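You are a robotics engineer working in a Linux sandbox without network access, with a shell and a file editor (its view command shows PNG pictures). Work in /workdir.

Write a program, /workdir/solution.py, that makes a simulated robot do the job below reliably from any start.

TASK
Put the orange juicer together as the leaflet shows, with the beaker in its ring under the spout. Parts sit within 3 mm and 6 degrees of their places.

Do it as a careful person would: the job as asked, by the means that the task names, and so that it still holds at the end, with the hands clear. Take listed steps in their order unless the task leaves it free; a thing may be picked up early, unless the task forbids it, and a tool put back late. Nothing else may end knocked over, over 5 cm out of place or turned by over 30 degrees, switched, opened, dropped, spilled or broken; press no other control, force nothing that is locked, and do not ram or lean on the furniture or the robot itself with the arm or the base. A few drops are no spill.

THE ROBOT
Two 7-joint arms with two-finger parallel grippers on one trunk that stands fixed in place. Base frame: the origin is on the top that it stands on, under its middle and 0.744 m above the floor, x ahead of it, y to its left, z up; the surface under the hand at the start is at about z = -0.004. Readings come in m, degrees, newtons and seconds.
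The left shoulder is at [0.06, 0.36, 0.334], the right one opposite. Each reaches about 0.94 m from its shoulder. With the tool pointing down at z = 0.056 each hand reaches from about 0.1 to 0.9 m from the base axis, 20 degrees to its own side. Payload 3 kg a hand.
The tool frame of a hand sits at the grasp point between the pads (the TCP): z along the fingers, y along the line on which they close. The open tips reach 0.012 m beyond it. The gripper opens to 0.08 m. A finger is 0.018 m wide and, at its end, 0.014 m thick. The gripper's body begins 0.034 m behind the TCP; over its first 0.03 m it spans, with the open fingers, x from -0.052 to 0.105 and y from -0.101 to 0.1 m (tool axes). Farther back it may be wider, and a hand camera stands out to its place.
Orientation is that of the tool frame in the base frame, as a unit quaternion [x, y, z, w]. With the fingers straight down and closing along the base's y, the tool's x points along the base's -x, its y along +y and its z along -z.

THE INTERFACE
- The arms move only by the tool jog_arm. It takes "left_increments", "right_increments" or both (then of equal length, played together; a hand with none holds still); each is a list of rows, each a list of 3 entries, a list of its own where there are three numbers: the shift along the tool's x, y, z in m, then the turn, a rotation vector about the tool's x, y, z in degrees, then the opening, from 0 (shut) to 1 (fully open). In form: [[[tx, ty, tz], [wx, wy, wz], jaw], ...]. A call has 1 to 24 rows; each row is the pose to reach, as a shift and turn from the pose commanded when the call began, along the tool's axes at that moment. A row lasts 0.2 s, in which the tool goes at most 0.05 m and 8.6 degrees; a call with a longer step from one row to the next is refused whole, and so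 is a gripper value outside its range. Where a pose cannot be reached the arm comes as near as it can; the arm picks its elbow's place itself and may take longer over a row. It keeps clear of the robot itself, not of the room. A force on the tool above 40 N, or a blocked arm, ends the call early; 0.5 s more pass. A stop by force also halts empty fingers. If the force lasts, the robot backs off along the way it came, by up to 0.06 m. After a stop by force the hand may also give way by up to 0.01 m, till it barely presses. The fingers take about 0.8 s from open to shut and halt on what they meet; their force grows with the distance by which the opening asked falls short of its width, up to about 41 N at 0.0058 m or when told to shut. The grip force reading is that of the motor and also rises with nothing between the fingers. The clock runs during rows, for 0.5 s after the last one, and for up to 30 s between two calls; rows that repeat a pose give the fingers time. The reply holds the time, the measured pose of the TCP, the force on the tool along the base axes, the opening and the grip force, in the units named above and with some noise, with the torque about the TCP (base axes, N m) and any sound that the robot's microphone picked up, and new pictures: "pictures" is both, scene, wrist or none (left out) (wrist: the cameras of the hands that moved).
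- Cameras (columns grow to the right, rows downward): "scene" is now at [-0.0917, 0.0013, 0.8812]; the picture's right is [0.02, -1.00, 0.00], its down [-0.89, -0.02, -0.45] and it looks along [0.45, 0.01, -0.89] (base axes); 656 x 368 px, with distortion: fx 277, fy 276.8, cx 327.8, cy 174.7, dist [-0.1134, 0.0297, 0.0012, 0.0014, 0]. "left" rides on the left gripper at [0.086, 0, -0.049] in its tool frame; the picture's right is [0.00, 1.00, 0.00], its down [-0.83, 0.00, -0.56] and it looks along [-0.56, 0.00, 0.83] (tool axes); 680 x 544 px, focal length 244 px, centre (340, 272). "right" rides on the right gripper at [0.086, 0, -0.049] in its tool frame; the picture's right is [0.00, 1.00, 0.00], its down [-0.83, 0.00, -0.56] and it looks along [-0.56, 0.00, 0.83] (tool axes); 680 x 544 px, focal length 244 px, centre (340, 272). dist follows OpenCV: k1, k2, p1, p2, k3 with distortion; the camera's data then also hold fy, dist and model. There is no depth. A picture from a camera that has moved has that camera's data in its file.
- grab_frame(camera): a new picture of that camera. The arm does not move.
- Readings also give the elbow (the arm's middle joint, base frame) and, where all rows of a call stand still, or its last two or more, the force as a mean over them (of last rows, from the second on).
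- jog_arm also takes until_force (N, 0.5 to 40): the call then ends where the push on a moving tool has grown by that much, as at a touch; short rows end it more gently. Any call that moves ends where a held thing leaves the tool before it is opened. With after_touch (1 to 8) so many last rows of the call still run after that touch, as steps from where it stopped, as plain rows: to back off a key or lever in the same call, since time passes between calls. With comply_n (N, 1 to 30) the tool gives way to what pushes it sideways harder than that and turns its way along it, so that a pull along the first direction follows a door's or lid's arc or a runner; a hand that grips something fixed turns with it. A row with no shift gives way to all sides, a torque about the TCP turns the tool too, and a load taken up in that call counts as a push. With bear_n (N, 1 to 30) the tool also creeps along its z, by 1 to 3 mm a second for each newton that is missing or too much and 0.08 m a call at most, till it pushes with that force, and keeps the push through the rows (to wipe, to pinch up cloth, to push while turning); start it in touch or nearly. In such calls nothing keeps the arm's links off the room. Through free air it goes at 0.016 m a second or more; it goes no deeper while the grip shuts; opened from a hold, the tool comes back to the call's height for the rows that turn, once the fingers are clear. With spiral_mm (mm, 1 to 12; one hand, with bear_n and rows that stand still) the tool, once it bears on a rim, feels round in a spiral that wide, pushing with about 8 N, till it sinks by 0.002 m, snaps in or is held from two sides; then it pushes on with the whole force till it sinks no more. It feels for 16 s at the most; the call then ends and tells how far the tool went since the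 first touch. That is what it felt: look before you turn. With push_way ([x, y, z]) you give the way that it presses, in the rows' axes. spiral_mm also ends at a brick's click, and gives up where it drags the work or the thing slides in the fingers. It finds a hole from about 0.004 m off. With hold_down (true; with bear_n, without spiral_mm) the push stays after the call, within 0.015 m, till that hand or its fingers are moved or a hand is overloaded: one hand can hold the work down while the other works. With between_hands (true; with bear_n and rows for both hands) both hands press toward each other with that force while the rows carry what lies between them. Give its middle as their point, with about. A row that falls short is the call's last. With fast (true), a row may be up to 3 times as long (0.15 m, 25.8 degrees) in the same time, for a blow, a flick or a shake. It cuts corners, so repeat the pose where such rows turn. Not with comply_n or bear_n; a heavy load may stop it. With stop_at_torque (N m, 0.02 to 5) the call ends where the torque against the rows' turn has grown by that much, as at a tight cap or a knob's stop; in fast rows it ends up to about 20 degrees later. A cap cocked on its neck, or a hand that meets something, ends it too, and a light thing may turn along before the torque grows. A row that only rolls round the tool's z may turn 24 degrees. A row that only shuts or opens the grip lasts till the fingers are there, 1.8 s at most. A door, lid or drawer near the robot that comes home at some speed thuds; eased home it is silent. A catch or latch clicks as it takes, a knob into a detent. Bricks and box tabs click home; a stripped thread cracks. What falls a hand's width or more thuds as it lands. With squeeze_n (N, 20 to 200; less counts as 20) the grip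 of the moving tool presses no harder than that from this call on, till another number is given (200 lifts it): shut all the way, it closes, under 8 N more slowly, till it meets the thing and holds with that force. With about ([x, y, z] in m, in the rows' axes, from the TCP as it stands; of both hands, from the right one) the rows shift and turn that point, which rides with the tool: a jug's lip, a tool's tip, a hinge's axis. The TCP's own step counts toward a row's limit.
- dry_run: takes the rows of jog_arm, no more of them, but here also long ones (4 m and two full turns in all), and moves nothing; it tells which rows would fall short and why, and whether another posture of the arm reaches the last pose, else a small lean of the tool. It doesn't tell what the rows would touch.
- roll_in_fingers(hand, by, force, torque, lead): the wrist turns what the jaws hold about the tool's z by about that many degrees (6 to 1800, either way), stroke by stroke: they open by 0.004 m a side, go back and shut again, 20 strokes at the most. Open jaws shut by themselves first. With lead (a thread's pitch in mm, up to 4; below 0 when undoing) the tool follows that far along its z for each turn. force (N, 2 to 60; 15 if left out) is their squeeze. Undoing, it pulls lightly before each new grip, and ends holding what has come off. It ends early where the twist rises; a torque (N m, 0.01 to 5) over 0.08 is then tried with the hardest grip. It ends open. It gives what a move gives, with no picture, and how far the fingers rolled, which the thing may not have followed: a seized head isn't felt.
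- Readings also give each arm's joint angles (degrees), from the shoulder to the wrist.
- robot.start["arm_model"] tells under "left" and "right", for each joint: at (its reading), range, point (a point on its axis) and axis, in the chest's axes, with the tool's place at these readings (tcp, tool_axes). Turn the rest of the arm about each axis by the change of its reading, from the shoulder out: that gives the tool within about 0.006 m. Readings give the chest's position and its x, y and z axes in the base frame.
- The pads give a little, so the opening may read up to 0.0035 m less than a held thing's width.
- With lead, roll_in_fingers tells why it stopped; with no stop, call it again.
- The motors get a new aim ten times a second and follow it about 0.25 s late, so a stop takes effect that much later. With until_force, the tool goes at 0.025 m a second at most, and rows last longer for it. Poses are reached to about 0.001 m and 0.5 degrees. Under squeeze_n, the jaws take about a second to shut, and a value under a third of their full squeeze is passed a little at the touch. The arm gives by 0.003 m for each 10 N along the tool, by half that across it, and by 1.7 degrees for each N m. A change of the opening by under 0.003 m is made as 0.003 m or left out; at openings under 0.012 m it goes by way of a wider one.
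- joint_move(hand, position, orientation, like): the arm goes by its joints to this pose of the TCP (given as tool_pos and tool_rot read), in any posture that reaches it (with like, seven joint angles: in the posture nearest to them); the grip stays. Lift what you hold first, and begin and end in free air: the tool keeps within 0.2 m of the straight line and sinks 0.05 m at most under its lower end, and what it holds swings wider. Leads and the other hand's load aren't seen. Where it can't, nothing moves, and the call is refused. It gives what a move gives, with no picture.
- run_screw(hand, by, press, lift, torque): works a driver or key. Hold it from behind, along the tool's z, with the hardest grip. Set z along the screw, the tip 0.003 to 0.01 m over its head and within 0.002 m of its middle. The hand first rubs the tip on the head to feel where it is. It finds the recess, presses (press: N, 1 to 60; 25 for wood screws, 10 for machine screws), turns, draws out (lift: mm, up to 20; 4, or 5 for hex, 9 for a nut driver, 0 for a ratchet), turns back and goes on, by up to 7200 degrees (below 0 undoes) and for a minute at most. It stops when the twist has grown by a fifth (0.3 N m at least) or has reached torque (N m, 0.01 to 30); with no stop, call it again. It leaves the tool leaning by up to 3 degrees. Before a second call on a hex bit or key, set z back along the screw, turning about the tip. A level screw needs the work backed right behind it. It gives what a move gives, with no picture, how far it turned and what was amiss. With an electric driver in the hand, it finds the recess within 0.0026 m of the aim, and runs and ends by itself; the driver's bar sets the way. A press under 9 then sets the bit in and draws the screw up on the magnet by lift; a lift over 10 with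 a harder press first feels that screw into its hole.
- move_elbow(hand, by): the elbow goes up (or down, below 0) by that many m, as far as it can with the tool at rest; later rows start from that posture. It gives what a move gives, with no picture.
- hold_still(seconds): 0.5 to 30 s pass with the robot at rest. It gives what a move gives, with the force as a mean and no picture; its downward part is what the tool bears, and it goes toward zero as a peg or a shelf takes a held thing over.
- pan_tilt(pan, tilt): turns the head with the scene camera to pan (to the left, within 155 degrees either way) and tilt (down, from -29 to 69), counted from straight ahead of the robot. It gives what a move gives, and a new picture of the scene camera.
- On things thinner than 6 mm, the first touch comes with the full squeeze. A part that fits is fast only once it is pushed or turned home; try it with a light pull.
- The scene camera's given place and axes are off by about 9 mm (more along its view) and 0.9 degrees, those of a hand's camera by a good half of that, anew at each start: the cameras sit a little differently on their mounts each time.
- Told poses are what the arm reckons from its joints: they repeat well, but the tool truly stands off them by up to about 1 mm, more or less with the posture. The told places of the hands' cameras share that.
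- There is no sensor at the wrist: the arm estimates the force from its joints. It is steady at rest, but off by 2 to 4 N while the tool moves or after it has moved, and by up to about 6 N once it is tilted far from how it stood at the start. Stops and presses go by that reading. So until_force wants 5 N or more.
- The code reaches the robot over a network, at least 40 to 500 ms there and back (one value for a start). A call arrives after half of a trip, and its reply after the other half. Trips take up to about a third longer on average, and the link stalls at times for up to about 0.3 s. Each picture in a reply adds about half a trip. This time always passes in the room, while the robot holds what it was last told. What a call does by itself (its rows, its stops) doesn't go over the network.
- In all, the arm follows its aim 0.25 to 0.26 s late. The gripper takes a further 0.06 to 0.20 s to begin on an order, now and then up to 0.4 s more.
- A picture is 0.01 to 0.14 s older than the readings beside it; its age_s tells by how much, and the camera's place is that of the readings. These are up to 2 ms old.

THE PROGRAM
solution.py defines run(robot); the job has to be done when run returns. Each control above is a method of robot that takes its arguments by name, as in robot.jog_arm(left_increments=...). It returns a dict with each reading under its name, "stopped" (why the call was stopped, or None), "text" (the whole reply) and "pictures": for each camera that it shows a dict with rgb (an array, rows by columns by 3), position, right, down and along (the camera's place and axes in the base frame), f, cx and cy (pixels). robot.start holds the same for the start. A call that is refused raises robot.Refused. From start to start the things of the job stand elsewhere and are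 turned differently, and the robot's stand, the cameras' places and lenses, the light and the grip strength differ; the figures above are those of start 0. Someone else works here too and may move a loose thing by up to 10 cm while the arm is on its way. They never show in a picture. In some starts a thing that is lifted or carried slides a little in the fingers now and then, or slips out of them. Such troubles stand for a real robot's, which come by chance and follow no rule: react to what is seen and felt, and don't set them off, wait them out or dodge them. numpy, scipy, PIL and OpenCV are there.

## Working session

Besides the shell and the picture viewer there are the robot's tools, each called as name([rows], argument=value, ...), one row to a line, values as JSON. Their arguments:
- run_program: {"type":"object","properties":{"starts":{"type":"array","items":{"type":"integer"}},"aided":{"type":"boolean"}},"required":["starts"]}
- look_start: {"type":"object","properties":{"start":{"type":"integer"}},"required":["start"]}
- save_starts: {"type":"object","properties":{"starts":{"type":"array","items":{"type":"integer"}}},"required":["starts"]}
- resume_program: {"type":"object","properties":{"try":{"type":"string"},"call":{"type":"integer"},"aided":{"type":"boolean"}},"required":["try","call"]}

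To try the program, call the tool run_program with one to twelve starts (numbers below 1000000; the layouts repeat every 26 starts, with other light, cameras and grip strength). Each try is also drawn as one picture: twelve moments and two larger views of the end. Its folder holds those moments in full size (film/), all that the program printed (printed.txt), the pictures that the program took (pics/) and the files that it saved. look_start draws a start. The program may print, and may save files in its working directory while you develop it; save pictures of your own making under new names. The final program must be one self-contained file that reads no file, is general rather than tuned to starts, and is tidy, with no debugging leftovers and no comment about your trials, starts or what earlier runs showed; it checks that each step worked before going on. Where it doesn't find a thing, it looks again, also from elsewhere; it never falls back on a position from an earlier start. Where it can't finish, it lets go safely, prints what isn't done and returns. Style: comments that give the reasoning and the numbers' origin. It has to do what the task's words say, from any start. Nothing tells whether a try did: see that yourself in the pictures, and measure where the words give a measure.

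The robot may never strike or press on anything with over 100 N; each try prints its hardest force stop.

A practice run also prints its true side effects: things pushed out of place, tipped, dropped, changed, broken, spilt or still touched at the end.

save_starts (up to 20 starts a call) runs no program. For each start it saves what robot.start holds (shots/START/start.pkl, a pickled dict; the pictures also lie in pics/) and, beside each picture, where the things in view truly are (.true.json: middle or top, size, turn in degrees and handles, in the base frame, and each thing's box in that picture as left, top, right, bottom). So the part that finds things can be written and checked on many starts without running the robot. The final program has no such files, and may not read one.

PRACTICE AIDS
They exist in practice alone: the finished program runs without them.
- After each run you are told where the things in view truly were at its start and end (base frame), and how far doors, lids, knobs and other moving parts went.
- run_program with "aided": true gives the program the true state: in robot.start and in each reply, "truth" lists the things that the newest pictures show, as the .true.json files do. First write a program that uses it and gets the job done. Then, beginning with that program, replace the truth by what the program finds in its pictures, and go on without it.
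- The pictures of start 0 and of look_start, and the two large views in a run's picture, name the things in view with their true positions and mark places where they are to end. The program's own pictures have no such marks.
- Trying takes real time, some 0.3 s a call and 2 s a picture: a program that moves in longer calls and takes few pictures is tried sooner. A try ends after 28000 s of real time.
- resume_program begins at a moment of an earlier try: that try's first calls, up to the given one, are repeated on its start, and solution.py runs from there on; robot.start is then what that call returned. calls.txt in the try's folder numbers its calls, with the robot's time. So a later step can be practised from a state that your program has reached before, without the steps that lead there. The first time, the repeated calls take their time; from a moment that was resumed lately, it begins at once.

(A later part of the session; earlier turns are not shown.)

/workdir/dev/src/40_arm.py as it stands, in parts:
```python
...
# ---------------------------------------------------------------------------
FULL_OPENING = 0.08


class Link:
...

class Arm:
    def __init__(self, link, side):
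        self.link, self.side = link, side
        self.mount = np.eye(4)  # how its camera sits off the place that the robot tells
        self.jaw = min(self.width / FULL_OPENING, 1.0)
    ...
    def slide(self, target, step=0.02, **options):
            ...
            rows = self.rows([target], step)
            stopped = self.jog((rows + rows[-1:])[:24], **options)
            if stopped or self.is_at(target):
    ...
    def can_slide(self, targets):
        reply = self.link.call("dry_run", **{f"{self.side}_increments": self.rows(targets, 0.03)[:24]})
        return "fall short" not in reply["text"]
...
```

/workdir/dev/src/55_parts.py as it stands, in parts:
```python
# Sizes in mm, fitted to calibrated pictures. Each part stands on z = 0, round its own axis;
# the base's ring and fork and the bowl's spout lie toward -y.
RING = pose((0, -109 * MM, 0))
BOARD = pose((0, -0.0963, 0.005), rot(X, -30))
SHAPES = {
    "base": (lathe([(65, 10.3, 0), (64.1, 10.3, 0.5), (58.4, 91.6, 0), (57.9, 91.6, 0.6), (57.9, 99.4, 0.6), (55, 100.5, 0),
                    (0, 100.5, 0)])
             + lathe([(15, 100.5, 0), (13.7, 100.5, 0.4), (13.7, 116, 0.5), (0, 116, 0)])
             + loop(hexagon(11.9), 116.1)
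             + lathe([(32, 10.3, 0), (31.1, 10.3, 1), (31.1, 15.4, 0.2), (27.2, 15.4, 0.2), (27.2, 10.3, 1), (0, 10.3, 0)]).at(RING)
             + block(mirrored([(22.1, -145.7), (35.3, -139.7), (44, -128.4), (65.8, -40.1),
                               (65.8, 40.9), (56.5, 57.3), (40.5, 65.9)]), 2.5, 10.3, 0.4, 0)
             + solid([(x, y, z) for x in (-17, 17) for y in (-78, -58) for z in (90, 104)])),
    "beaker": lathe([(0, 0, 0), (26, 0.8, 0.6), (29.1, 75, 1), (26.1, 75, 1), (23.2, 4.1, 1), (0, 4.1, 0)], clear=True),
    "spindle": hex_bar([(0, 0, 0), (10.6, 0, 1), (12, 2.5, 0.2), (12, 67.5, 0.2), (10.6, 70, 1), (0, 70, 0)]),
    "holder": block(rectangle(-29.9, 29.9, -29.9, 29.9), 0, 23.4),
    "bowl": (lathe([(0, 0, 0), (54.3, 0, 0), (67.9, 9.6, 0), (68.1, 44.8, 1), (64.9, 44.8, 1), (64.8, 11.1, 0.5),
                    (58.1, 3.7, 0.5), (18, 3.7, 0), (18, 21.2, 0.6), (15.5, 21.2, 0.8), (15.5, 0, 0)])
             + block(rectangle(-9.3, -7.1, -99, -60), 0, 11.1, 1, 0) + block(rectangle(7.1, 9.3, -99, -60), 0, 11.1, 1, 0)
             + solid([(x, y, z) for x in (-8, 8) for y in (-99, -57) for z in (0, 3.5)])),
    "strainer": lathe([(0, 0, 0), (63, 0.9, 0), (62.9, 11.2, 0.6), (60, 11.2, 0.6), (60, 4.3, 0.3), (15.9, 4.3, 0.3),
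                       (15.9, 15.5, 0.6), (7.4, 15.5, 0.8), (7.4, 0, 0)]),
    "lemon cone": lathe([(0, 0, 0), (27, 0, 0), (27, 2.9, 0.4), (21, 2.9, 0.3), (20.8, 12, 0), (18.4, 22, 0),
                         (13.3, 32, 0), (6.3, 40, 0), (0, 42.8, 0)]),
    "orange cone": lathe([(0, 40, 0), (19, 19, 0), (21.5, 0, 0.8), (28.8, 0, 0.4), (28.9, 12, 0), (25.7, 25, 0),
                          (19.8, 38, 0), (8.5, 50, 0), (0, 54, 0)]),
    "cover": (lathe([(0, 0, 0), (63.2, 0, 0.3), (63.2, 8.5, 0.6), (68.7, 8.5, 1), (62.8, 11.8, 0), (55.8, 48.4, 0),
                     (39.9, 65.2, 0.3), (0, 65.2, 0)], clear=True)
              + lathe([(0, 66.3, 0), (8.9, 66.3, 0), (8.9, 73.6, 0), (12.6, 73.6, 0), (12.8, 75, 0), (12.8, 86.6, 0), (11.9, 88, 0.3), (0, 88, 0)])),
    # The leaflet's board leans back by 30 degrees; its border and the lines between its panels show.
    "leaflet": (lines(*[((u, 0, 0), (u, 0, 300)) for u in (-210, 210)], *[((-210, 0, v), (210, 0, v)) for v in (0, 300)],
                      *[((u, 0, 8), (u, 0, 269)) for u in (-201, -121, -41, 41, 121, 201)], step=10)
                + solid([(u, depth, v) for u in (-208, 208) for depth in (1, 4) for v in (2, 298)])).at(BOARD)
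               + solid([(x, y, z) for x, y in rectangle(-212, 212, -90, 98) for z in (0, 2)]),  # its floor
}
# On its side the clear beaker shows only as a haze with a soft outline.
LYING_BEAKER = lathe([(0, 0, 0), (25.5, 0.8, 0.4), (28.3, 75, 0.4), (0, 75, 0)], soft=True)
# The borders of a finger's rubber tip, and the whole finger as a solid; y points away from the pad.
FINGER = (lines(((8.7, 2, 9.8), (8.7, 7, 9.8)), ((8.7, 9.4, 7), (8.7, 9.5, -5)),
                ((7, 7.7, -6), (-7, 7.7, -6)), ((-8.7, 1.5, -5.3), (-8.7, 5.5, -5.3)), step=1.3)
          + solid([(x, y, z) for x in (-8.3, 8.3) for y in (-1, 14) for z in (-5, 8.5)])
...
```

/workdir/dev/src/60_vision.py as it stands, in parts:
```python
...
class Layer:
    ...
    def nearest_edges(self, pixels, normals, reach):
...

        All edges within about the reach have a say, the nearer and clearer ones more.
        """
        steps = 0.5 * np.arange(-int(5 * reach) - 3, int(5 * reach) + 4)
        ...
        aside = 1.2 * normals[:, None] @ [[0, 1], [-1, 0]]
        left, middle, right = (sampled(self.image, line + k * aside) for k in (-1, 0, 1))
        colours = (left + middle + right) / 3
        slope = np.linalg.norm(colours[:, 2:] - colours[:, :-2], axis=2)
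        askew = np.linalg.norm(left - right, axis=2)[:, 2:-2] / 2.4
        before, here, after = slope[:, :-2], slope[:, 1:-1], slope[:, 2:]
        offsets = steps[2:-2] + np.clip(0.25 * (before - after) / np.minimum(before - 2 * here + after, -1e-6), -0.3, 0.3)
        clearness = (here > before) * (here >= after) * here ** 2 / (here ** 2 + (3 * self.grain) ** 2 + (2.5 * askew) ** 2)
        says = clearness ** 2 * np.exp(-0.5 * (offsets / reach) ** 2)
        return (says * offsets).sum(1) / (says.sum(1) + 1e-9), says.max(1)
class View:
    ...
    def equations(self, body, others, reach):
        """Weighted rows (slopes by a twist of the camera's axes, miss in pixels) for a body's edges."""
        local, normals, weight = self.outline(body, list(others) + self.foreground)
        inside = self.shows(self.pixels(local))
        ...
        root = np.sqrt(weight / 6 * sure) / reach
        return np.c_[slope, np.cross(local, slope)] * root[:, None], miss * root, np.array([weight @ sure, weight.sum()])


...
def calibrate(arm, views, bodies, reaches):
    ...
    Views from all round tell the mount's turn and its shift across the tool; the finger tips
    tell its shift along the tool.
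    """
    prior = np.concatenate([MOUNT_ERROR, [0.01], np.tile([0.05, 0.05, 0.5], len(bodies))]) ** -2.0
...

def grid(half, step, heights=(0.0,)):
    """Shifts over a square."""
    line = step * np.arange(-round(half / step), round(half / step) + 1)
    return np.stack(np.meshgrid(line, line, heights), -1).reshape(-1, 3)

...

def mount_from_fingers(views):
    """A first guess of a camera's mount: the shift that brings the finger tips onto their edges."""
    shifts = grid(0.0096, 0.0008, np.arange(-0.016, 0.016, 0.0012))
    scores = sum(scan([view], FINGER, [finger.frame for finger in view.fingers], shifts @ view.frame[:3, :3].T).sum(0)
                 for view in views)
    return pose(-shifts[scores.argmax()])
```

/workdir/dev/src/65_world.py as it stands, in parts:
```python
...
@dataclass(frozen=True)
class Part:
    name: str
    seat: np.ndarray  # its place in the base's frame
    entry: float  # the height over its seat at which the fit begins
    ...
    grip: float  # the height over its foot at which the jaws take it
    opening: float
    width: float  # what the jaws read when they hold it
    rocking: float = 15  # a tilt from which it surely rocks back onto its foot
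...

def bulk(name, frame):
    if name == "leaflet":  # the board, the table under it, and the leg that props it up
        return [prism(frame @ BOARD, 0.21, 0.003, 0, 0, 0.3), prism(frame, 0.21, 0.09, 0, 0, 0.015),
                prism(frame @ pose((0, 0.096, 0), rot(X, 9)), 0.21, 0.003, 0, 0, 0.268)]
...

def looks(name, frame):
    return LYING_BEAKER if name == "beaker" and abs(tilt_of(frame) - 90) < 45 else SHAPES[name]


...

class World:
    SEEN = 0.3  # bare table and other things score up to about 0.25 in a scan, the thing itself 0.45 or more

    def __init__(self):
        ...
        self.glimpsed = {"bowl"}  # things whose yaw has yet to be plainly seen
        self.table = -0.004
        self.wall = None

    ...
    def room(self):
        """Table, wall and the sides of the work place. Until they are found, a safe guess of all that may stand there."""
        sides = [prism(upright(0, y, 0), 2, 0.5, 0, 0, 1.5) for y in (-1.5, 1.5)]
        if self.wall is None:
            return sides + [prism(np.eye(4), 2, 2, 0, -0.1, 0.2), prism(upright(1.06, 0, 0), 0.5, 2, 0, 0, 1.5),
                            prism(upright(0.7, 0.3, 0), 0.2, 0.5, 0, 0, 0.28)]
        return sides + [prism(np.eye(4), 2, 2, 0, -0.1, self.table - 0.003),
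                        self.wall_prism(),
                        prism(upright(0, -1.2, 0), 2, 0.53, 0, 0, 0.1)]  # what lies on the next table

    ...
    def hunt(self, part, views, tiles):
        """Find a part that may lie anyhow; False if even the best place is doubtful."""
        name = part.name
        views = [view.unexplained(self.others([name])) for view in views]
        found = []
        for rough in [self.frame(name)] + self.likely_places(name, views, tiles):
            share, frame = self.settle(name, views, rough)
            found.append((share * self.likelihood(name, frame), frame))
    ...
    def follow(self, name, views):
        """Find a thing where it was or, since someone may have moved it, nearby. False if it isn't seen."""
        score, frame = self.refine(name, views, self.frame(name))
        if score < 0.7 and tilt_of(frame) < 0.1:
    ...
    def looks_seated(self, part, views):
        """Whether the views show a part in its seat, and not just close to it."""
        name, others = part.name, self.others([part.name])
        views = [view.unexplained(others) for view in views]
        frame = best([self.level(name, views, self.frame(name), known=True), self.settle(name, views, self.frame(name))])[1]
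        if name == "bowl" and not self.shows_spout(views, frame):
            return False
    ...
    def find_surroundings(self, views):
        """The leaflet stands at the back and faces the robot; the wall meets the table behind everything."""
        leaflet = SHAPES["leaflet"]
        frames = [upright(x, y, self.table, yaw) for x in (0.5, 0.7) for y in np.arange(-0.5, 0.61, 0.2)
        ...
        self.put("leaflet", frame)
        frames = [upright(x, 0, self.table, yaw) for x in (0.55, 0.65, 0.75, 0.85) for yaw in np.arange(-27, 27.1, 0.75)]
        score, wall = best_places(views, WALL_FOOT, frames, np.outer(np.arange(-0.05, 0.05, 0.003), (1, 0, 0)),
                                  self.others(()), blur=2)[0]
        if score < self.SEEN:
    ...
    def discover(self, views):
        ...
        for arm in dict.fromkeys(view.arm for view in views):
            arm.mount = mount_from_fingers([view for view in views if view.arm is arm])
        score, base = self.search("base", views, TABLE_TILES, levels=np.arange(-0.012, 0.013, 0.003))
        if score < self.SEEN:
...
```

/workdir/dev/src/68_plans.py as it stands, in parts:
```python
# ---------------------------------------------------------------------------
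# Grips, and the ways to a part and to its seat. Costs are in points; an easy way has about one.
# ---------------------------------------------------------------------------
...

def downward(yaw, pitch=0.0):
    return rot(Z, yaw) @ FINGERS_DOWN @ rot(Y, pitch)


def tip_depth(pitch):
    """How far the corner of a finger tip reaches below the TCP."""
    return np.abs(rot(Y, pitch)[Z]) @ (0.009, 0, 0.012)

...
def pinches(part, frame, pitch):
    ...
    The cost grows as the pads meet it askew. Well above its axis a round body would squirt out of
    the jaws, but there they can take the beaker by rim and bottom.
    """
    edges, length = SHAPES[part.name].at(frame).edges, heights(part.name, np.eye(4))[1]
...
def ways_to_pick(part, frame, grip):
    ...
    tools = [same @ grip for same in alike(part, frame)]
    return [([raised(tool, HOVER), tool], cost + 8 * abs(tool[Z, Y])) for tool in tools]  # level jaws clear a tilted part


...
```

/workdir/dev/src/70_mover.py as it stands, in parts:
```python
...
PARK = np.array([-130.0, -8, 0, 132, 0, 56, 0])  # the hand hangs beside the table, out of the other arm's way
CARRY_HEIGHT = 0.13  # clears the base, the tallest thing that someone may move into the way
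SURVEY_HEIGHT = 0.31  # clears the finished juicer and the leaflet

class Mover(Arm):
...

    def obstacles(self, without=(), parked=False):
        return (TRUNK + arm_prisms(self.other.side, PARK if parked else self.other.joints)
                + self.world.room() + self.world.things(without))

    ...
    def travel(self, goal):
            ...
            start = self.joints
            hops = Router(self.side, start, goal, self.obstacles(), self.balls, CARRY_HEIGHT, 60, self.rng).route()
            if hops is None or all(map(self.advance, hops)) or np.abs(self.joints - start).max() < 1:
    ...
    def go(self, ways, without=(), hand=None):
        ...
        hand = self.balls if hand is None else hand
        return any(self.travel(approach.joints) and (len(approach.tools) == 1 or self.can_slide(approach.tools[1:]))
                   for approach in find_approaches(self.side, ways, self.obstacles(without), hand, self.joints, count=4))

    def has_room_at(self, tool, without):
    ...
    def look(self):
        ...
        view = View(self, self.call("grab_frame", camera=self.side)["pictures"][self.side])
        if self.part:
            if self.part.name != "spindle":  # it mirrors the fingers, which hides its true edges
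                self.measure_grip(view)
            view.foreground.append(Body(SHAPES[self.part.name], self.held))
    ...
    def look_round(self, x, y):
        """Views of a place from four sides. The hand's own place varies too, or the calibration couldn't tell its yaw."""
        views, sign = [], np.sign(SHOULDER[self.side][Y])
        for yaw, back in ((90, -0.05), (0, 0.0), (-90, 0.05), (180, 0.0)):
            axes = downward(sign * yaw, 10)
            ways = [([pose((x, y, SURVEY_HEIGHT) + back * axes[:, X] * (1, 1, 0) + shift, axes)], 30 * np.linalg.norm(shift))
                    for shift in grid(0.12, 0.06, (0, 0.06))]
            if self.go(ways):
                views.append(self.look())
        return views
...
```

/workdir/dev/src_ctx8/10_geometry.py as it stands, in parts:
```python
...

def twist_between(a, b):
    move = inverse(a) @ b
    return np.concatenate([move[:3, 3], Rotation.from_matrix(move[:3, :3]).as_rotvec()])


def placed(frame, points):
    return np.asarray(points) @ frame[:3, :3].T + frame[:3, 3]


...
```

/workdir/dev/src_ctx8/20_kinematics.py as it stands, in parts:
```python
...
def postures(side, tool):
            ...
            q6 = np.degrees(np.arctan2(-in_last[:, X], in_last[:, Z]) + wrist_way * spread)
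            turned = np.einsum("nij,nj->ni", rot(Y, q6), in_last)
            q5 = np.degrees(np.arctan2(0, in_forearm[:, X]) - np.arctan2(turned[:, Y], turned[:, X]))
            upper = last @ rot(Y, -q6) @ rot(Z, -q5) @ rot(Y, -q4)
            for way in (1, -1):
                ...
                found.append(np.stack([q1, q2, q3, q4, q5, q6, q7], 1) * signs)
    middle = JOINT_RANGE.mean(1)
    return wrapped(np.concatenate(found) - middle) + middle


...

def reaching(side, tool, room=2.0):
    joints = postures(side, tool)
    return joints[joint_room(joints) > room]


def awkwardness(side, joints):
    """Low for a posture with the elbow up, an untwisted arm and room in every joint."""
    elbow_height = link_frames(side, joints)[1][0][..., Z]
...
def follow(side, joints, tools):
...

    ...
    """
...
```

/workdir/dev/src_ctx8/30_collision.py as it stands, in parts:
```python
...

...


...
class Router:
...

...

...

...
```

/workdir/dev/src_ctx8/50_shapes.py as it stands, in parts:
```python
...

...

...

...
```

```bash
cd /workdir/dev; cat > y7.py <<'EOF'
from hb import *
import vlib
T=Try(sys.argv[1]); print([mm6(twist_between(np.eye(4),a.mount)) for a in T.A.values()])
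tr={}
for i in T.g[:8]: tr.update(T.truth(i))
tb=tframe(tr['base'])
_c=vlib.calibrate
def c(arm,views,bodies,reaches):
    print('pre ',arm.side,mm6(twist_between(tb,bodies[0].frame)),mm6(twist_between(np.eye(4),arm.mount))); _c(arm,views,bodies,reaches); print('post',arm.side,mm6(twist_between(tb,bodies[0].frame)),mm6(twist_between(np.eye(4),arm.mount)))
vlib.calibrate=c
W=T.world()
EOF
OMP_NUM_THREADS=1 python3 y7.py 031_start154
```

```text
[array([-1.3,  3.3, -4.6,  0. , -0.1,  0.1]), array([  8. ,   2.3, -10.3,   0.1,   0.5,  -0.3])]
pre  left [ 2.15 -1.25 -8.   -0.   -0.   -0.29] [0.  0.8 0.4 0.  0.  0. ]
post left [ 0.72 -0.53 -4.62 -0.   -0.   -0.4 ] [-0.65  1.56 -0.07 -0.01 -0.21  0.06]
pre  right [ 0.72 -0.53 -4.62 -0.   -0.   -0.4 ] [0.  0.8 0.4 0.  0.  0. ]
post right [  0.64   0.03 -10.14  -0.    -0.    -0.9 ] [ 5.52  1.03 -0.69  0.5   0.76  0.22]
pre  left [ 0.64  0.03 -7.38 -0.   -0.   -0.9 ] [-0.65  1.56 -0.07 -0.01 -0.21  0.06]
post left [ 0.92 -0.57 -4.91 -0.   -0.   -0.43] [-0.86  1.39 -0.25 -0.04 -0.18  0.08]
pre  right [ 0.92 -0.57 -4.91 -0.   -0.   -0.43] [ 5.52  1.03 -0.69  0.5   0.76  0.22]
post right [ 0.55 -0.74 -7.98 -0.   -0.   -0.38] [ 7.38 -0.98 -3.24  0.07  0.58 -0.25]
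```

```bash
cd /workdir/dev; cat > /tmp/e.py <<'EOF'
from ed import *
sub(W,'''            arm.mount = mount_from_fingers([view for view in views if view.arm is arm])
''','''            guess_mount(arm, [view for view in views if view.arm is arm])
''')
sub(V,'''def mount_from_fingers(views):
    """A first guess of a camera's mount: the shift that brings the finger tips onto their edges."""
''','''def guess_mount(arm, views):
    """A first guess of a camera's mount: the shift that brings the finger tips onto their edges."""
    arm.mount = np.eye(4)
''')
sub(V,"    return pose(-shifts[scores.argmax()])","    arm.mount = pose(-shifts[scores.argmax()])")
EOF
PYTHONPATH=. python3 /tmp/e.py; export OMP_NUM_THREADS=1; (timeout 575 python3 y6.py 0 >/tmp/a.txt 2>&1 &  timeout 575 python3 y6.py 1 >/tmp/b.txt 2>&1; wait); cat /tmp/a.txt /tmp/b.txt
```

```text
030_start134 0.0 0.2 1 | True -0.2 0 -0.2 | True -0.4 0 -0.3 | True -0.3 0 -0.3 | 40s 3.3s
030_start143 -0.1 1.0 1 | True 0.4 0 0.4 | True 0.2 0 0.3 | True 0.1 0 0.2 | 39s 2.1s
030_start145 -0.0 -0.3 0 | True -0.3 0 -0.2 | True -0.1 0 -0.2 | True -0.3 0 -0.2 | 39s 3.2s
030_start147 0.4 -0.3 0 | True -0.4 0 -0.4 | True -0.5 0 -0.4 | True -0.6 0 -0.5 | 39s 2.1s
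030_start149 0.6 0.2 0 | True 0.4 0 0.4 | True 0.5 0 0.4 | True 0.4 0 0.4 | 39s 3.2s
030_start155 -0.3 0.4 0 | True -1.1 0 -1.1 | True -1.0 0 -1.0 | True -1.0 0 -1.0 | 39s 2.1s
031_start151 -0.3 1.6 1 | True -0.4 0 -0.4 | True -0.3 0 -0.3 | True -0.3 0 -0.4 | 39s 2.1s
031_start153 -0.8 0.4 0 | True 0.3 0 0.3 | True 0.4 0 0.3 | True 0.6 0 0.1 | 39s 2.1s
031_start156 0.2 1.3 1 | True -0.5 0 -0.5 | True -0.4 0 -0.4 | True -0.3 0 -0.4 | 40s 4.4s
031_start159 0.9 -0.2 0 | True -0.1 0 -0.1 | True -0.2 0 -0.2 | True -0.2 0 -0.2 | 38s 3.2s
031_start167 -0.3 -0.2 1 | True -0.5 0 -0.5 | True -0.5 0 -0.5 | True -0.2 0 -0.5 | 39s 2.1s
031_start181 0.1 0.6 0 | True 0.5 0 0.5 | True 0.5 0 0.5 | True 0.6 0 0.6 | 40s 2.1s
030_start142 0.4 0.4 0 | True 0.1 0 0.1 | True 0.1 0 0.1 | True -0.1 0 0.0 | 40s 3.3s
030_start144 0.1 -0.5 0 | True -0.7 0 -0.7 | True -0.7 0 -0.6 | True -0.6 0 -0.5 | 39s 2.1s
030_start146 -0.4 -41.7 1 | True -41.7 1 -41.7 | True -41.7 1 -41.7 | True 0.5 0 0.5 | 39s 2.1s
030_start148 0.2 -2.3 1 | True -0.2 0 -0.2 | True -0.2 0 -0.2 | True -0.1 0 -0.2 | 39s 3.3s
030_start150 -0.9 -0.2 0 | True 0.0 0 0.1 | True 0.1 0 0.1 | True 0.2 0 0.1 | 39s 2.1s
031_start136 0.0 0.7 0 | True 0.2 0 0.2 | True 0.1 0 0.3 | True -1.7 0 0.2 | 39s 5.7s
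031_start152 -0.3 -0.1 0 | True -0.1 0 -0.1 | True -0.2 0 -0.1 | True -0.4 0 -0.2 | 48s 3.2s
031_start154 -0.1 0.4 1 | True -0.0 0 -0.0 | True 0.1 0 0.1 | True 0.3 0 0.1 | 39s 2.1s
031_start157 0.1 3.1 1 | True -0.1 0 -0.2 | True -0.0 0 -0.2 | True 0.3 0 -0.1 | 40s 2.1s
031_start164 -0.0 0.0 0 | True 0.1 0 0.1 | True 0.5 0 0.3 | True 0.3 0 0.3 | 39s 3.3s
031_start171 -0.4 -0.4 0 | True -0.2 0 -0.2 | True -0.4 0 -0.3 | True -0.4 0 -0.3 | 39s 3.4s
032_start203 -0.2 2.3 1 | True -0.4 0 -0.4 | True -0.4 0 -0.4 | True -0.4 0 -0.3 | 40s 2.2s
```

```bash
cd /workdir/dev; awk 'length>120{print FILENAME":"FNR": "length}' src/*.py | tr '\n' ' '; cat > lint.py <<'EOF'
import ast,re,glob
s=''.join(open(f).read() for f in sorted(glob.glob('src/*.py'))); t=ast.parse(s)
names=set()
for n in ast.walk(t):
    if isinstance(n,(ast.FunctionDef,ast.ClassDef)): names.add(n.name)
    if isinstance(n,ast.Name) and isinstance(n.ctx,ast.Store): names.add(n.id)
    if isinstance(n,ast.alias): names.add(n.asname or n.name)
    if isinstance(n,ast.Attribute) and isinstance(n.ctx,ast.Store): names.add(n.attr)
print('once:',[n for n in names if len(re.findall(r'\b'+n+r'\b',s))<2])
for f in ast.walk(t):
    if isinstance(f,ast.FunctionDef):
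        st={n.id for n in ast.walk(f) if isinstance(n,ast.Name) and isinstance(n.ctx,ast.Store)}|{a.arg for a in f.args.args}
        ld={n.id for n in ast.walk(f) if isinstance(n,ast.Name) and isinstance(n.ctx,ast.Load)}
        if st-ld-{'_'}: print('unused in',f.name,st-ld-{'_'})
top={n.name for n in t.body if isinstance(n,(ast.FunctionDef,ast.ClassDef))}
for f in ast.walk(t):
    if isinstance(f,ast.FunctionDef):
        st={n.id for n in ast.walk(f) if isinstance(n,ast.Name) and isinstance(n.ctx,ast.Store)}|{a.arg for a in f.args.args}
        if st&top: print('shadow in',f.name,st&top)
print('no doc:',[f.name for f in ast.walk(t) if isinstance(f,(ast.FunctionDef,ast.ClassDef)) and not ast.get_docstring(f) and f.end_lineno-f.lineno>4 and f.name!='__init__'])
print('long:',[i+1 for i,l in enumerate(s.split('\n')) if len(l)>120], 'lines',s.count('\n'))
EOF
echo; python3 lint.py
```

```text
src/50_shapes.py:45: 124 src/50_shapes.py:84: 121 src/50_shapes.py:94: 121 src/50_shapes.py:128: 121 src/55_parts.py:6: 124 src/55_parts.py:10: 132 src/55_parts.py:19: 122 src/55_parts.py:29: 149 src/55_parts.py:31: 121 src/60_vision.py:42: 122 src/60_vision.py:43: 124 src/60_vision.py:133: 121 src/65_world.py:146: 122 src/65_world.py:358: 124 src/65_world.py:374: 121 src/68_plans.py:86: 122 src/70_mover.py:68: 121 src/70_mover.py:117: 122 src/70_mover.py:121: 125 src/75_fitter.py:26: 126 src/75_fitter.py:28: 124 src/75_fitter.py:67: 124 src/75_fitter.py:122: 123 src/75_fitter.py:164: 121 src/75_fitter.py:167: 128 src/80_job.py:87: 127 src/80_job.py:91: 123 src/80_job.py:197: 122 
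once: ['__add__']
unused in carry_out {'self'}
shadow in postures {'middle', 'turned'}
shadow in block {'loop', 'middle'}
shadow in grid {'heights'}
shadow in nearest_edges {'middle'}
no doc: ['Arm', 'Part', 'World', 'Plan', 'Job', 'run', 'measure', 'allowed', 'cost_to_pick', 'cost_to_fit', 'fit_in']
long: [624, 663, 673, 707, 743, 747, 756, 766, 768, 823, 824, 914, 1195, 1407, 1423, 1548, 1641, 1690, 1694, 1748, 1750, 1789, 1844, 1886, 1889, 1995, 1999, 2105] lines 2121
```

```bash
cd /workdir/dev; cat > src/00_head.py <<'EOF'
"""Put the orange juicer together as its leaflet shows, with the beaker in its ring under the spout.

Both hands first look the table over. Edge models of all things are fitted to these pictures, which
also calibrates the hands' cameras and gives the table's height. Then, in the leaflet's order, each
part is taken by the hand that has the most room, steered to its seat by fresh pictures, and lowered
by feel. It counts as fitted once it has gone down to its seat's height and is seen there after the
hand has let go. A part that has been moved, has slipped or does not go in is looked for afresh,
stood up if it has fallen over, and taken again.

Sizes of things and of the robot are built in; every place on the table is measured in the run itself.
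"""
EOF
cat > /tmp/e.py <<'EOF'
from ed import *
# geometry
sub(G,'''def twist_between(a, b):
''','''def twist_between(a, b):
    """The shift and rotation vector by which one frame has to be nudged to become the other."""
''')
sub(G,'''def placed(frame, points):
''','''def placed(frame, points):
    """Points of a frame, in its parent's axes."""
''')
# kinematics
sub(K,'''            turned = np.einsum("nij,nj->ni", rot(Y, q6), in_last)
            q5 = np.degrees(np.arctan2(0, in_forearm[:, X]) - np.arctan2(turned[:, Y], turned[:, X]))
''','''            unbent = np.einsum("nij,nj->ni", rot(Y, q6), in_last)
            q5 = np.degrees(np.arctan2(0, in_forearm[:, X]) - np.arctan2(unbent[:, Y], unbent[:, X]))
''')
sub(K,'''    middle = JOINT_RANGE.mean(1)
    return wrapped(np.concatenate(found) - middle) + middle
''','''    centres = JOINT_RANGE.mean(1)
    return wrapped(np.concatenate(found) - centres) + centres
''')
sub(K,'''def reaching(side, tool, room=2.0):
    joints = postures(side, tool)
    return joints[joint_room(joints) > room]
''','''def reaching(side, tool):
    """The postures for a tool pose that keep every joint 2 degrees off its limits."""
    joints = postures(side, tool)
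    return joints[joint_room(joints) > 2]
''')
sub(K,'''    """Low for a posture with the elbow up, an untwisted arm and room in every joint."""
''','''    """The cost of a posture: low with the elbow up, an untwisted arm and room in every joint.

    Costs here and below are in points, which only rank choices; an easy way has about one.
    """
''')
sub(K,'''    This is close to what the arm does by itself in a jog; like the arm, it spares a joint
    that nears its limit. A posture that loses the way turns to NaN.
''','''    This is close to what the arm does by itself in a jog; like the arm, it spares a joint that
    nears its limit. Each pose takes five Newton steps, in which a radian counts as 0.3 m, about
    the hand's length. A posture that still misses the pose by a millimetre turns to NaN.
''')
# collision
sub(C,'''def balls(xs, ys, zs, radius):
''','''def balls(xs, ys, zs, radius):
    """Rows (x, y, z, radius) for all combinations of the coordinates."""
''')
sub(C,'''    MARGIN = 0.03
''','''    MARGIN = 0.03  # the balls are good to about 0.01 m, and a joint move may stray a little
    MAX_TILT = 60  # of the hand; a part that is held by friction alone should hang from the pads
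''')
sub(C,'''    def __init__(self, side, start, goal, prisms, hand, floor, max_tilt, rng):
        self.side, self.prisms, self.hand, self.floor, self.rng = side, prisms, hand, floor, rng
''','''    def __init__(self, side, start, goal, prisms, hand, rng):
        self.side, self.prisms, self.hand, self.rng = side, prisms, hand, rng
''')
sub(C,"max(max_tilt, end_tilts","max(self.MAX_TILT, end_tilts")
sub(C,"self.floor))","self.FLOOR))")
sub(C,'''    MAX_TILT = 60''','''    FLOOR = 0.13  # clears the base, the tallest thing that someone may move into the way
    MAX_TILT = 60''')
sub(M,'''CARRY_HEIGHT = 0.13  # clears the base, the tallest thing that someone may move into the way
''','')
sub(M,"self.balls, CARRY_HEIGHT, 60, self.rng)","self.balls, self.rng)")
sub(C,'''    def measure(self, joints):
''','''    def measure(self, joints):
        """The TCP, the clearance, the hand's lowest point and its tilt in each of some postures."""
''')
sub(C,'''    def allowed(self, joints):
''','''    def allowed(self, joints):
        """Which of some postures keep the rules."""
''')
sub(C,'''        """RRT-connect: trees from both ends grow toward random postures and toward each other."""
''','''        """RRT-connect: trees from both ends grow toward random postures and toward each other.

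        The first targets lie right over the ends. The later ones scatter ever more widely round the
        straight line, with a bias toward an arm that is drawn up, since the free air is above.
        """
''')
sub(C,'''    """The best few of the offered ways, each a (tool poses, cost) pair, that an arm can go."""
''','''    """The best few of the offered ways, each a (tool poses, cost) pair, that an arm can go.

    The hand, which is steered by its camera, needs 0.002 m of clearance, and the links 0.006 m, the
    error of the arm's model. The cheap test of the hand alone sorts the ways; only the promising
    ones get the costly test of the whole arm, in their four best postures and a spread of others.
    """
''')
# arm
sub(A,'''class Arm:
''','''class Arm:
    """One arm's readings and plain moves, in terms of poses in the base frame."""

''')
sub(A,'''FULL_OPENING = 0.08
''','''FULL_OPENING = 0.08
MAX_ROWS = 24
''')
sub(A,"(rows + rows[-1:])[:24]","(rows + rows[-1:])[:MAX_ROWS]")
sub(A,"self.rows(targets, 0.03)[:24]","self.rows(targets, 0.03)[:MAX_ROWS]")
# shapes
sub(S,'''                     [planes @ inverse(frame) for planes in self.hulls], [placed(frame, points) for points in self.corners])
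''','''                     [planes @ inverse(frame) for planes in self.hulls],
                     [placed(frame, points) for points in self.corners])
''')
sub(S,'''    of its crease where both are seen. The pieces marked round look the same at any yaw.
''','''    of its crease where both are seen. Pieces marked clear show from behind too, round ones
    look the same at any yaw, and soft ones are sought in a more blurred picture.
''')
sub(S,'''def crosses_hull(planes, points, sights):
''','''def crosses_hull(planes, points, sights):
    """A line of sight crosses a convex solid if it has entered every face's half space before it leaves any."""
''')
sub(S,'''    edges["point"] = MM * edges["point"] + np.concatenate([np.arange(n) + 0.5 for n in counts])[:, None] * edges["along"]
''','''    steps = np.concatenate([np.arange(count) + 0.5 for count in counts])
    edges["point"] = MM * edges["point"] + steps[:, None] * edges["along"]
''')
sub(S,'''    return np.concatenate([
        pieces(loops[1:-1], onward[1:-1], np.stack([normals[:-1], normals[1:]], 2), np.array(creases)[1:-1, None], step),
        pieces(loops[:-1], loops[1:], np.stack([np.roll(normals, 1, 1), normals], 2),
               corner * (np.abs(normals[..., Z]) < 0.5))])
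''','''    below_above, left_right = np.stack([normals[:-1], normals[1:]], 2), np.stack([np.roll(normals, 1, 1), normals], 2)
    return np.concatenate([pieces(loops[1:-1], onward[1:-1], below_above, np.array(creases)[1:-1, None], step),
                           pieces(loops[:-1], loops[1:], left_right, corner * (np.abs(normals[..., Z]) < 0.5))])
''')
sub(S,'''    middle = 0 * outline + outline.mean(0)
    loops = np.array([np.c_[loop, np.full(len(outline), z)]
                      for loop, z in ((middle, bottom), (outline, bottom), (outline, top), (middle, top))])
''','''    centre = 0 * outline + outline.mean(0)
    loops = np.array([np.c_[points, np.full(len(outline), z)]
                      for points, z in ((centre, bottom), (outline, bottom), (outline, top), (centre, top))])
''')
sub(S,'''    return Shape(np.zeros(0, EDGE), hulls=[np.unique(ConvexHull(corners).equations.round(9), axis=0)], corners=[corners])
''','''    planes = np.unique(ConvexHull(corners).equations.round(9), axis=0)
    return Shape(np.zeros(0, EDGE), hulls=[planes], corners=[corners])
''')
between(PA,'# Sizes in mm','# On its side the clear','''# Sizes in mm, fitted to calibrated pictures. Each part stands on z = 0, round its own axis;
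# the base's ring and fork and the bowl's spout lie toward -y.
RING = pose((0, -109 * MM, 0))
BOARD = pose((0, -0.0963, 0.005), rot(X, -30))  # the leaflet's board leans back by 30 degrees
SHAPES = {
    "base": (  # housing, boss, its socket, ring, foot plate, fork
        lathe([(65, 10.3, 0), (64.1, 10.3, 0.5), (58.4, 91.6, 0), (57.9, 91.6, 0.6), (57.9, 99.4, 0.6),
               (55, 100.5, 0), (0, 100.5, 0)])
        + lathe([(15, 100.5, 0), (13.7, 100.5, 0.4), (13.7, 116, 0.5), (0, 116, 0)])
        + loop(hexagon(11.9), 116.1)
        + lathe([(32, 10.3, 0), (31.1, 10.3, 1), (31.1, 15.4, 0.2), (27.2, 15.4, 0.2), (27.2, 10.3, 1),
                 (0, 10.3, 0)]).at(RING)
        + block(mirrored([(22.1, -145.7), (35.3, -139.7), (44, -128.4), (65.8, -40.1),
                          (65.8, 40.9), (56.5, 57.3), (40.5, 65.9)]), 2.5, 10.3, 0.4, 0)
        + solid([(x, y, z) for x in (-17, 17) for y in (-78, -58) for z in (90, 104)])),
    "beaker": lathe([(0, 0, 0), (26, 0.8, 0.6), (29.1, 75, 1), (26.1, 75, 1), (23.2, 4.1, 1), (0, 4.1, 0)], clear=True),
    "spindle": hex_bar([(0, 0, 0), (10.6, 0, 1), (12, 2.5, 0.2), (12, 67.5, 0.2), (10.6, 70, 1), (0, 70, 0)]),
    "holder": block(rectangle(-29.9, 29.9, -29.9, 29.9), 0, 23.4),
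    "bowl": (  # body, the spout's two walls and its floor
        lathe([(0, 0, 0), (54.3, 0, 0), (67.9, 9.6, 0), (68.1, 44.8, 1), (64.9, 44.8, 1), (64.8, 11.1, 0.5),
               (58.1, 3.7, 0.5), (18, 3.7, 0), (18, 21.2, 0.6), (15.5, 21.2, 0.8), (15.5, 0, 0)])
        + block(rectangle(-9.3, -7.1, -99, -60), 0, 11.1, 1, 0)
        + block(rectangle(7.1, 9.3, -99, -60), 0, 11.1, 1, 0)
        + solid([(x, y, z) for x in (-8, 8) for y in (-99, -57) for z in (0, 3.5)])),
    "strainer": lathe([(0, 0, 0), (63, 0.9, 0), (62.9, 11.2, 0.6), (60, 11.2, 0.6), (60, 4.3, 0.3), (15.9, 4.3, 0.3),
                       (15.9, 15.5, 0.6), (7.4, 15.5, 0.8), (7.4, 0, 0)]),
    "lemon cone": lathe([(0, 0, 0), (27, 0, 0), (27, 2.9, 0.4), (21, 2.9, 0.3), (20.8, 12, 0), (18.4, 22, 0),
                         (13.3, 32, 0), (6.3, 40, 0), (0, 42.8, 0)]),
    "orange cone": lathe([(0, 40, 0), (19, 19, 0), (21.5, 0, 0.8), (28.8, 0, 0.4), (28.9, 12, 0), (25.7, 25, 0),
                          (19.8, 38, 0), (8.5, 50, 0), (0, 54, 0)]),
    "cover": (  # dome and knob
        lathe([(0, 0, 0), (63.2, 0, 0.3), (63.2, 8.5, 0.6), (68.7, 8.5, 1), (62.8, 11.8, 0), (55.8, 48.4, 0),
               (39.9, 65.2, 0.3), (0, 65.2, 0)], clear=True)
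        + lathe([(0, 66.3, 0), (8.9, 66.3, 0), (8.9, 73.6, 0), (12.6, 73.6, 0), (12.8, 75, 0), (12.8, 86.6, 0),
                 (11.9, 88, 0.3), (0, 88, 0)])),
    "leaflet": (  # the board's border, the lines between its panels, the board itself, and its floor
        (lines(*[((u, 0, 0), (u, 0, 300)) for u in (-210, 210)], *[((-210, 0, v), (210, 0, v)) for v in (0, 300)],
               *[((u, 0, 8), (u, 0, 269)) for u in (-201, -121, -41, 41, 121, 201)], step=10)
         + solid([(u, depth, v) for u in (-208, 208) for depth in (1, 4) for v in (2, 298)])).at(BOARD)
        + solid([(x, y, z) for x, y in rectangle(-212, 212, -90, 98) for z in (0, 2)])),
}
''')
# vision
sub(V,'''        All edges within about the reach have a say, the nearer and clearer ones more.
''','''        The colours are sampled every half pixel on three parallel lines. An edge is a peak of their
        slope, placed by a parabola; it is clear if it stands out from the grain and runs along the
        outline. All edges within about the reach have a say, the nearer and clearer ones more.
''')
sub(V,'''        left, middle, right = (sampled(self.image, line + k * aside) for k in (-1, 0, 1))
        colours = (left + middle + right) / 3
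''','''        left, centre, right = (sampled(self.image, line + k * aside) for k in (-1, 0, 1))
        colours = (left + centre + right) / 3
''')
sub(V,'''        offsets = steps[2:-2] + np.clip(0.25 * (before - after) / np.minimum(before - 2 * here + after, -1e-6), -0.3, 0.3)
        clearness = (here > before) * (here >= after) * here ** 2 / (here ** 2 + (3 * self.grain) ** 2 + (2.5 * askew) ** 2)
''','''        peak, bend = (here > before) & (here >= after), np.minimum(before - 2 * here + after, -1e-6)
        offsets = steps[2:-2] + np.clip(0.25 * (before - after) / bend, -0.3, 0.3)
        clearness = peak * here ** 2 / (here ** 2 + (3 * self.grain) ** 2 + (2.5 * askew) ** 2)
''')
sub(V,'''        """Weighted rows (slopes by a twist of the camera's axes, miss in pixels) for a body's edges."""
''','''        """Weighted rows for a body's edges: the slopes by a twist of the camera's axes, and the misses in pixels.

        The third result holds the length of outline that has found an edge, and the whole length.
        """
''')
sub(V,'''        return np.c_[slope, np.cross(local, slope)] * root[:, None], miss * root, np.array([weight @ sure, weight.sum()])
''','''        slopes = np.c_[slope, np.cross(local, slope)]
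        return slopes * root[:, None], miss * root, np.array([weight @ sure, weight.sum()])
''')
sub(V,'''    tell its shift along the tool.
''','''    tell its shift along the tool. The unknowns are the mount's twist, the height, and x, y and
    yaw of each body; all but the mount's are only damped, and not held to a value.
''')
sub(V,'''    """A first guess of a camera's mount: the shift that brings the finger tips onto their edges."""
''','''    """A first guess of a camera's mount: the shift that brings the finger tips onto their edges.

    The shifts go to nearly three times the mount's error, in steps of about two pixels.
    """
''')
EOF
PYTHONPATH=. python3 /tmp/e.py; python3 lint.py
```

```text
once: ['__add__']
unused in carry_out {'self'}
shadow in grid {'heights'}
no doc: ['Part', 'World', 'Plan', 'Job', 'run', 'cost_to_pick', 'cost_to_fit', 'fit_in']
long: [1250, 1462, 1478, 1603, 1695, 1744, 1748, 1802, 1804, 1843, 1898, 1940, 1943, 2049, 2053, 2159] lines 2175
```

```bash
cd /workdir/dev; cat > /tmp/e.py <<'EOF'
from ed import *
# world
sub(W,'''class Part:
''','''class Part:
    """How a part is held and where it goes. The heights follow from the shapes, stacked as the leaflet shows."""
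''')
sub(W,'''    opening: float
''','''    opening: float  # of the jaws, on the way to it and from it
''')
sub(W,'''def bulk(name, frame):
''','''def bulk(name, frame):
    """The prisms that a thing fills at a frame."""
''')
sub(W,'''def looks(name, frame):
''','''def looks(name, frame):
    """The shape that a camera sees of a thing at a frame."""
''')
sub(W,'''class World:
''','''class World:
    """Where everything is, as far as the pictures have told."""
''')
sub(W,'''        self.table = -0.004
''','''        self.table = -0.004  # from the data sheet, good to 0.01 m until it is measured
''')
sub(W,'''        """Table, wall and the sides of the work place. Until they are found, a safe guess of all that may stand there."""
''','''        """Table, wall and the sides of the work place.

        Until they are found, the arms keep out of all the room that parts, wall and leaflet may take.
        """
''')
sub(W,'''        return sides + [prism(np.eye(4), 2, 2, 0, -0.1, self.table - 0.003),
                        self.wall_prism(),
''','''        return sides + [prism(np.eye(4), 2, 2, 0, -0.1, self.table - 0.003), self.wall_prism(),
''')
sub(W,'''        """Find a part that may lie anyhow; False if even the best place is doubtful."""
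''','''        """Find a part that may lie anyhow; False if even the best place is doubtful.

        Each rough place is fitted freely and, if it comes within 15 degrees and 0.01 m of resting on
        the table, in that way too. The part may also have dropped straight into its seat.
        """
''')
sub(W,'''        """Find a thing where it was or, since someone may have moved it, nearby. False if it isn't seen."""
''','''        """Find a thing where it was or, since someone may have moved it by 0.1 m, nearby. False if it isn't seen.

        A plain fit scores 0.7 or more. Another place has to fit clearly better than the old one to count.
        """
''')
sub(W,'''        name, others = part.name, self.others([part.name])
        views = [view.unexplained(others) for view in views]
        frame = best([self.level(name, views, self.frame(name), known=True), self.settle(name, views, self.frame(name))])[1]
''','''        name, frame, others = part.name, self.frame(part.name), self.others([part.name])
        views = [view.unexplained(others) for view in views]
        frame = best([self.level(name, views, frame, known=True), self.settle(name, views, frame)])[1]
''')
sub(W,'''        frames = [upright(x, 0, self.table, yaw) for x in (0.55, 0.65, 0.75, 0.85) for yaw in np.arange(-27, 27.1, 0.75)]
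''','''        frames = [upright(x, 0, self.table, yaw) for x in (0.55, 0.65, 0.75, 0.85)
                  for yaw in np.arange(-27, 27.1, 0.75)]
''')
sub(W,'''        """The leaflet stands at the back and faces the robot; the wall meets the table behind everything."""
''','''        """Find the leaflet, which stands at the back and faces the robot, and return the frame of the wall's foot."""
''')
# plans
sub(PL,"# Grips, and the ways to a part and to its seat. Costs are in points; an easy way has about one.","# Grips, and the ways to a part and to its seat")
sub(PL,'''def downward(yaw, pitch=0.0):
''','''def downward(yaw, pitch=0.0):
    """The tool's axes with the fingers down and the jaws level; the hand leans about their line of closing."""
''')
sub(PL,'''    """How far the corner of a finger tip reaches below the TCP."""
''','''    """How far the corner of a finger tip reaches below the TCP; its size is from the data sheet."""
''')
sub(PL,'''    the jaws, but there they can take the beaker by rim and bottom.
''','''    the jaws, but there they can take the beaker by rim and bottom. A pad is about 0.016 m square.
''')
sub(PL,'''    return [([raised(tool, HOVER), tool], cost + 8 * abs(tool[Z, Y])) for tool in tools]  # level jaws clear a tilted part
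''','''    # Level jaws clear a tilted part best.
    return [([raised(tool, HOVER), tool], cost + 8 * abs(tool[Z, Y])) for tool in tools]
''')
# mover
sub(M,'''        return any(self.travel(approach.joints) and (len(approach.tools) == 1 or self.can_slide(approach.tools[1:]))
                   for approach in find_approaches(self.side, ways, self.obstacles(without), hand, self.joints, count=4))
''','''        approaches = find_approaches(self.side, ways, self.obstacles(without), hand, self.joints, count=4)
        return any(self.travel(approach.joints) and (len(approach.tools) == 1 or self.can_slide(approach.tools[1:]))
                   for approach in approaches)
''')
sub(M,'''        """Views of a place from four sides. The hand's own place varies too, or the calibration couldn't tell its yaw."""
''','''        """Views of a place from four sides, or from as near to them as the arm gets.

        The hand's own place varies too, or the calibration couldn't tell the camera's yaw.
        """
''')
sub(M,'''            ways = [([pose((x, y, SURVEY_HEIGHT) + back * axes[:, X] * (1, 1, 0) + shift, axes)], 30 * np.linalg.norm(shift))
                    for shift in grid(0.12, 0.06, (0, 0.06))]
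            if self.go(ways):
''','''            wanted = pose((x, y, SURVEY_HEIGHT) + back * axes[:, X] * (1, 1, 0), axes)
            if self.go([([shifted(wanted, shift)], 30 * np.linalg.norm(shift)) for shift in grid(0.12, 0.06, (0, 0.06))]):
''')
sub(M,'''            if self.go([([shifted(wanted, shift)], 30 * np.linalg.norm(shift)) for shift in grid(0.12, 0.06, (0, 0.06))]):
''','''            ways = [([shifted(wanted, shift)], 30 * np.linalg.norm(shift)) for shift in grid(0.12, 0.06, (0, 0.06))]
            if self.go(ways):
''')
sub(M,'''    def obstacles(self, without=(), parked=False):
''','''    def obstacles(self, without=(), parked=False):
        """All that this arm must not touch, with the other arm where it is or where it will be parked."""
''')
# fitter
sub(F,'''    def cost_to_pick(self, part, grip):
''','''    def cost_to_pick(self, part, grip):
        """The cost of the best way to take a part with a grip; infinite if there is none."""
''')
between(F,'    def cost_to_fit(','    def facing(','''    def cost_to_fit(self, part, grip):
        """The cost of the best way to seat a part with a grip; infinite if there is none."""
        seat = self.world.seat(part)
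        below = self.world.stacked_at(seat)
        bowl_wall = bulk("bowl", self.world.frame("bowl"))[:1]
        if "bowl" in below and part.name != "bowl" and not palm_fits(seat @ grip, bowl_wall):
            return np.inf
        found = find_approaches(self.side, ways_to_seat(part, seat, grip),
                                self.obstacles([part.name] + below, parked=True), swept_balls(part, grip), PARK)
        return found[0].cost if found else np.inf

''')
sub(F,'''        """Shut the jaws on a part. False if it turned out to be elsewhere, which calls for a new plan."""
''','''        """Shut the jaws on a part. False if it turned out to be elsewhere, which calls for a new plan.

        The hand looks and corrects its aim three times: from above, with the finger tips just clear of
        the part's top, and at the grip. The jaws' width then tells whether they hold what they should.
        """
''')
sub(F,'''        """The spindle's true frame. Jaws that meet its hexagon askew stay wider, which tells the angle but not its sign."""
''','''        """Get the pads flat on the spindle, and return its true frame.

        Jaws that meet its hexagon askew stay wider, which tells the angle but not its sign.
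        """
''')
sub(F,'''        """The base, at 2.4 kg, is too heavy to carry by its boss. The arm's spring takes most of its weight instead."""
''','''        """Draw the base along the table.

        At 2.4 kg it is too heavy to carry by its boss. An aim 0.007 m too high makes the arm's
        spring, at 10 N for each 0.003 m, take most of that weight instead.
        """
''')
sub(F,'''        """Lower the part into its seat. Where it stops short it feels for the fit by turning and, if told, by circling."""
''','''        """Lower the part into its seat; False if it doesn't get there.

        Where it stops short, it feels for the fit by turning and, if told, by circling.
        """
''')
sub(F,'''    def release(self, frame):
''','''    def release(self, frame):
        """Let go of the part, which is left at a frame, and draw the hand up."""
''')
sub(F,'''    def fit_in(self):
''','''    def fit_in(self):
        """Seat the held part, with a fresh aim for each attempt, and check it after letting go."""
''')
between(F,'    def set_down(','        room = world.room_round','''    def set_down(self):
        """Put the held part on a roomy spot near the table's middle.

        If it has to lie, its top should point to the robot, with room for the hand to pinch it again.
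        """
        world, name = self.world, self.part.name
        end = world.on_table(name, putting(self.part, self.grip) @ inverse(self.grip))
        frames = np.array([shifted(turned(end, yaw), MIDDLE + shift)
                           for shift in grid(0.3, 0.03) for yaw in range(0, 360, 30)])
''')
sub(F,'''        if self.part:
            self.set_down()
''','''        if self.part:
            self.set_down()
''')
# job
sub(J,'''SURVEYS = (((0.37, 0.13),), ((0.27, 0.06), (0.36, 0.32)), ((0.33, 0.0), (0.25, 0.2), (0.3, 0.45)))  # for the left hand
''','''# Ever closer searches of the table: the places that the left hand looks round, mirrored for the right one.
SURVEYS = (((0.37, 0.13),), ((0.27, 0.06), (0.36, 0.32)), ((0.33, 0.0), (0.25, 0.2), (0.3, 0.45)))
''')
sub(J,'''class Plan:
''','''class Plan:
    """Which arm takes a part, and with which grip."""
''')
sub(J,'''class Job:
''','''class Job:
    """The two arms take turns; the one that isn't needed waits beside the table."""

''')
sub(J,'''        """The best hand and grip for a part. The hand leans only as far as it has to."""
''','''        """The best hand and grip for a part. The hand leans only as far as it has to.

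        If no grip serves well at both ends, the part takes a detour by way of the table's middle.
        """
''')
sub(J,'''                cost += (pitch ** 2 + (180 - tilt_of(end)) ** 2) / 40 ** 2 + (2 * DETOUR if tilt > part.rocking else tilt / 10)
''','''                cost += (pitch ** 2 + (180 - tilt_of(end)) ** 2) / 40 ** 2
                cost += 2 * DETOUR if tilt > part.rocking else tilt / 10
''')
sub(J,'''                chosen = cheapest(chosen, replace(offer, cost=offer.cost + offer.arm.cost_to_pick(offer.part, offer.grip)))
''','''                to_pick = offer.arm.cost_to_pick(offer.part, offer.grip)
                chosen = cheapest(chosen, replace(offer, cost=offer.cost + to_pick))
''')
between(J,'    def carry_out(','    def handle(','')
sub(J,'''    direct: bool = False  # whether that grip also serves at the seat
''','''    direct: bool = False  # whether that grip also serves at the seat

    def carry_out(self):
        """Returns whether the part has to be looked for afterwards."""
        if self.cost == np.inf:
            raise Trouble("no hand reaches both the part and its seat")
        self.arm.other.park()
        if not self.arm.grasp(self.part, self.grip):
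            return False
        if self.part.name == "base":
            self.arm.drag()
            return False
        self.arm.lift()
        if self.direct:
            self.arm.fit_in()
        else:
            self.arm.set_down()
        return self.part.fallen
''')
sub(J,"self.carry_out(plan)","plan.carry_out()")
sub(J,'''                    arm.slide(raised(arm.tool, self.world.table - heights(arm.part.name, arm.held)[0]), until_force=TOUCH)
''','''                    drop = heights(arm.part.name, arm.held)[0] - self.world.table
                    arm.slide(raised(arm.tool, -drop), until_force=TOUCH)
''')
sub(J,'''def run(robot):
''','''def run(robot):
    """Do the job, or as much of it as can be done, and leave the hands clear."""
''')
sub(J,"except (Stuck, Trouble) as reason","except (Stuck, Trouble, robot.Refused) as reason")
EOF
PYTHONPATH=. python3 /tmp/e.py; python3 lint.py; for f in src/*.py; do tail -c 40 $f | od -c | tail -3 | head -2 | tr -d '\n' | tail -c 30; echo " $f"; done
```

```text
once: ['__add__']
shadow in grid {'heights'}
no doc: []
long: [] lines 2229
 l   f   .  \n   "   "   "  \n src/00_head.py
 e   -   1   2   )  \n  \n  \n src/10_geometry.py
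 s   s   e   d   )  \n  \n  \n src/20_kinematics.py
 o   u   n   t   ]  \n  \n  \n src/30_collision.py
     T   r   u   e  \n  \n  \n src/40_arm.py
 :   1   ]   )   )  \n  \n  \n src/50_shapes.py
 )   )   ]   )   )  \n  \n  \n src/55_parts.py
 x   (   )   ]   )  \n  \n  \n src/60_vision.py
     w   a   l   l  \n  \n  \n src/65_world.py
 )       >       0  \n  \n  \n src/68_plans.py
     T   r   u   e  \n  \n  \n src/70_mover.py
 _   d   o   w   n   (   )  \n src/75_fitter.py
 h   d   r   a   w   (   )  \n src/80_job.py
```

```bash
cd /workdir/dev; printf '\n\n' >> src/75_fitter.py; cat > /tmp/e.py <<'EOF'
from ed import *
sub(V,'''def grid(half, step, heights=(0.0,)):
    """Shifts over a square."""''','''def grid(half, step, levels=(0.0,)):
    """Shifts over a square, at each of some levels."""''')
sub(V,"np.meshgrid(line, line, heights)","np.meshgrid(line, line, levels)")
EOF
PYTHONPATH=. python3 /tmp/e.py; python3 lint.py; sh build.sh; df -h /workdir | tail -1
```

```text
once: ['__add__']
no doc: []
long: [] lines 2231
/dev/vda        252G  5.7G   76G   7% /
```

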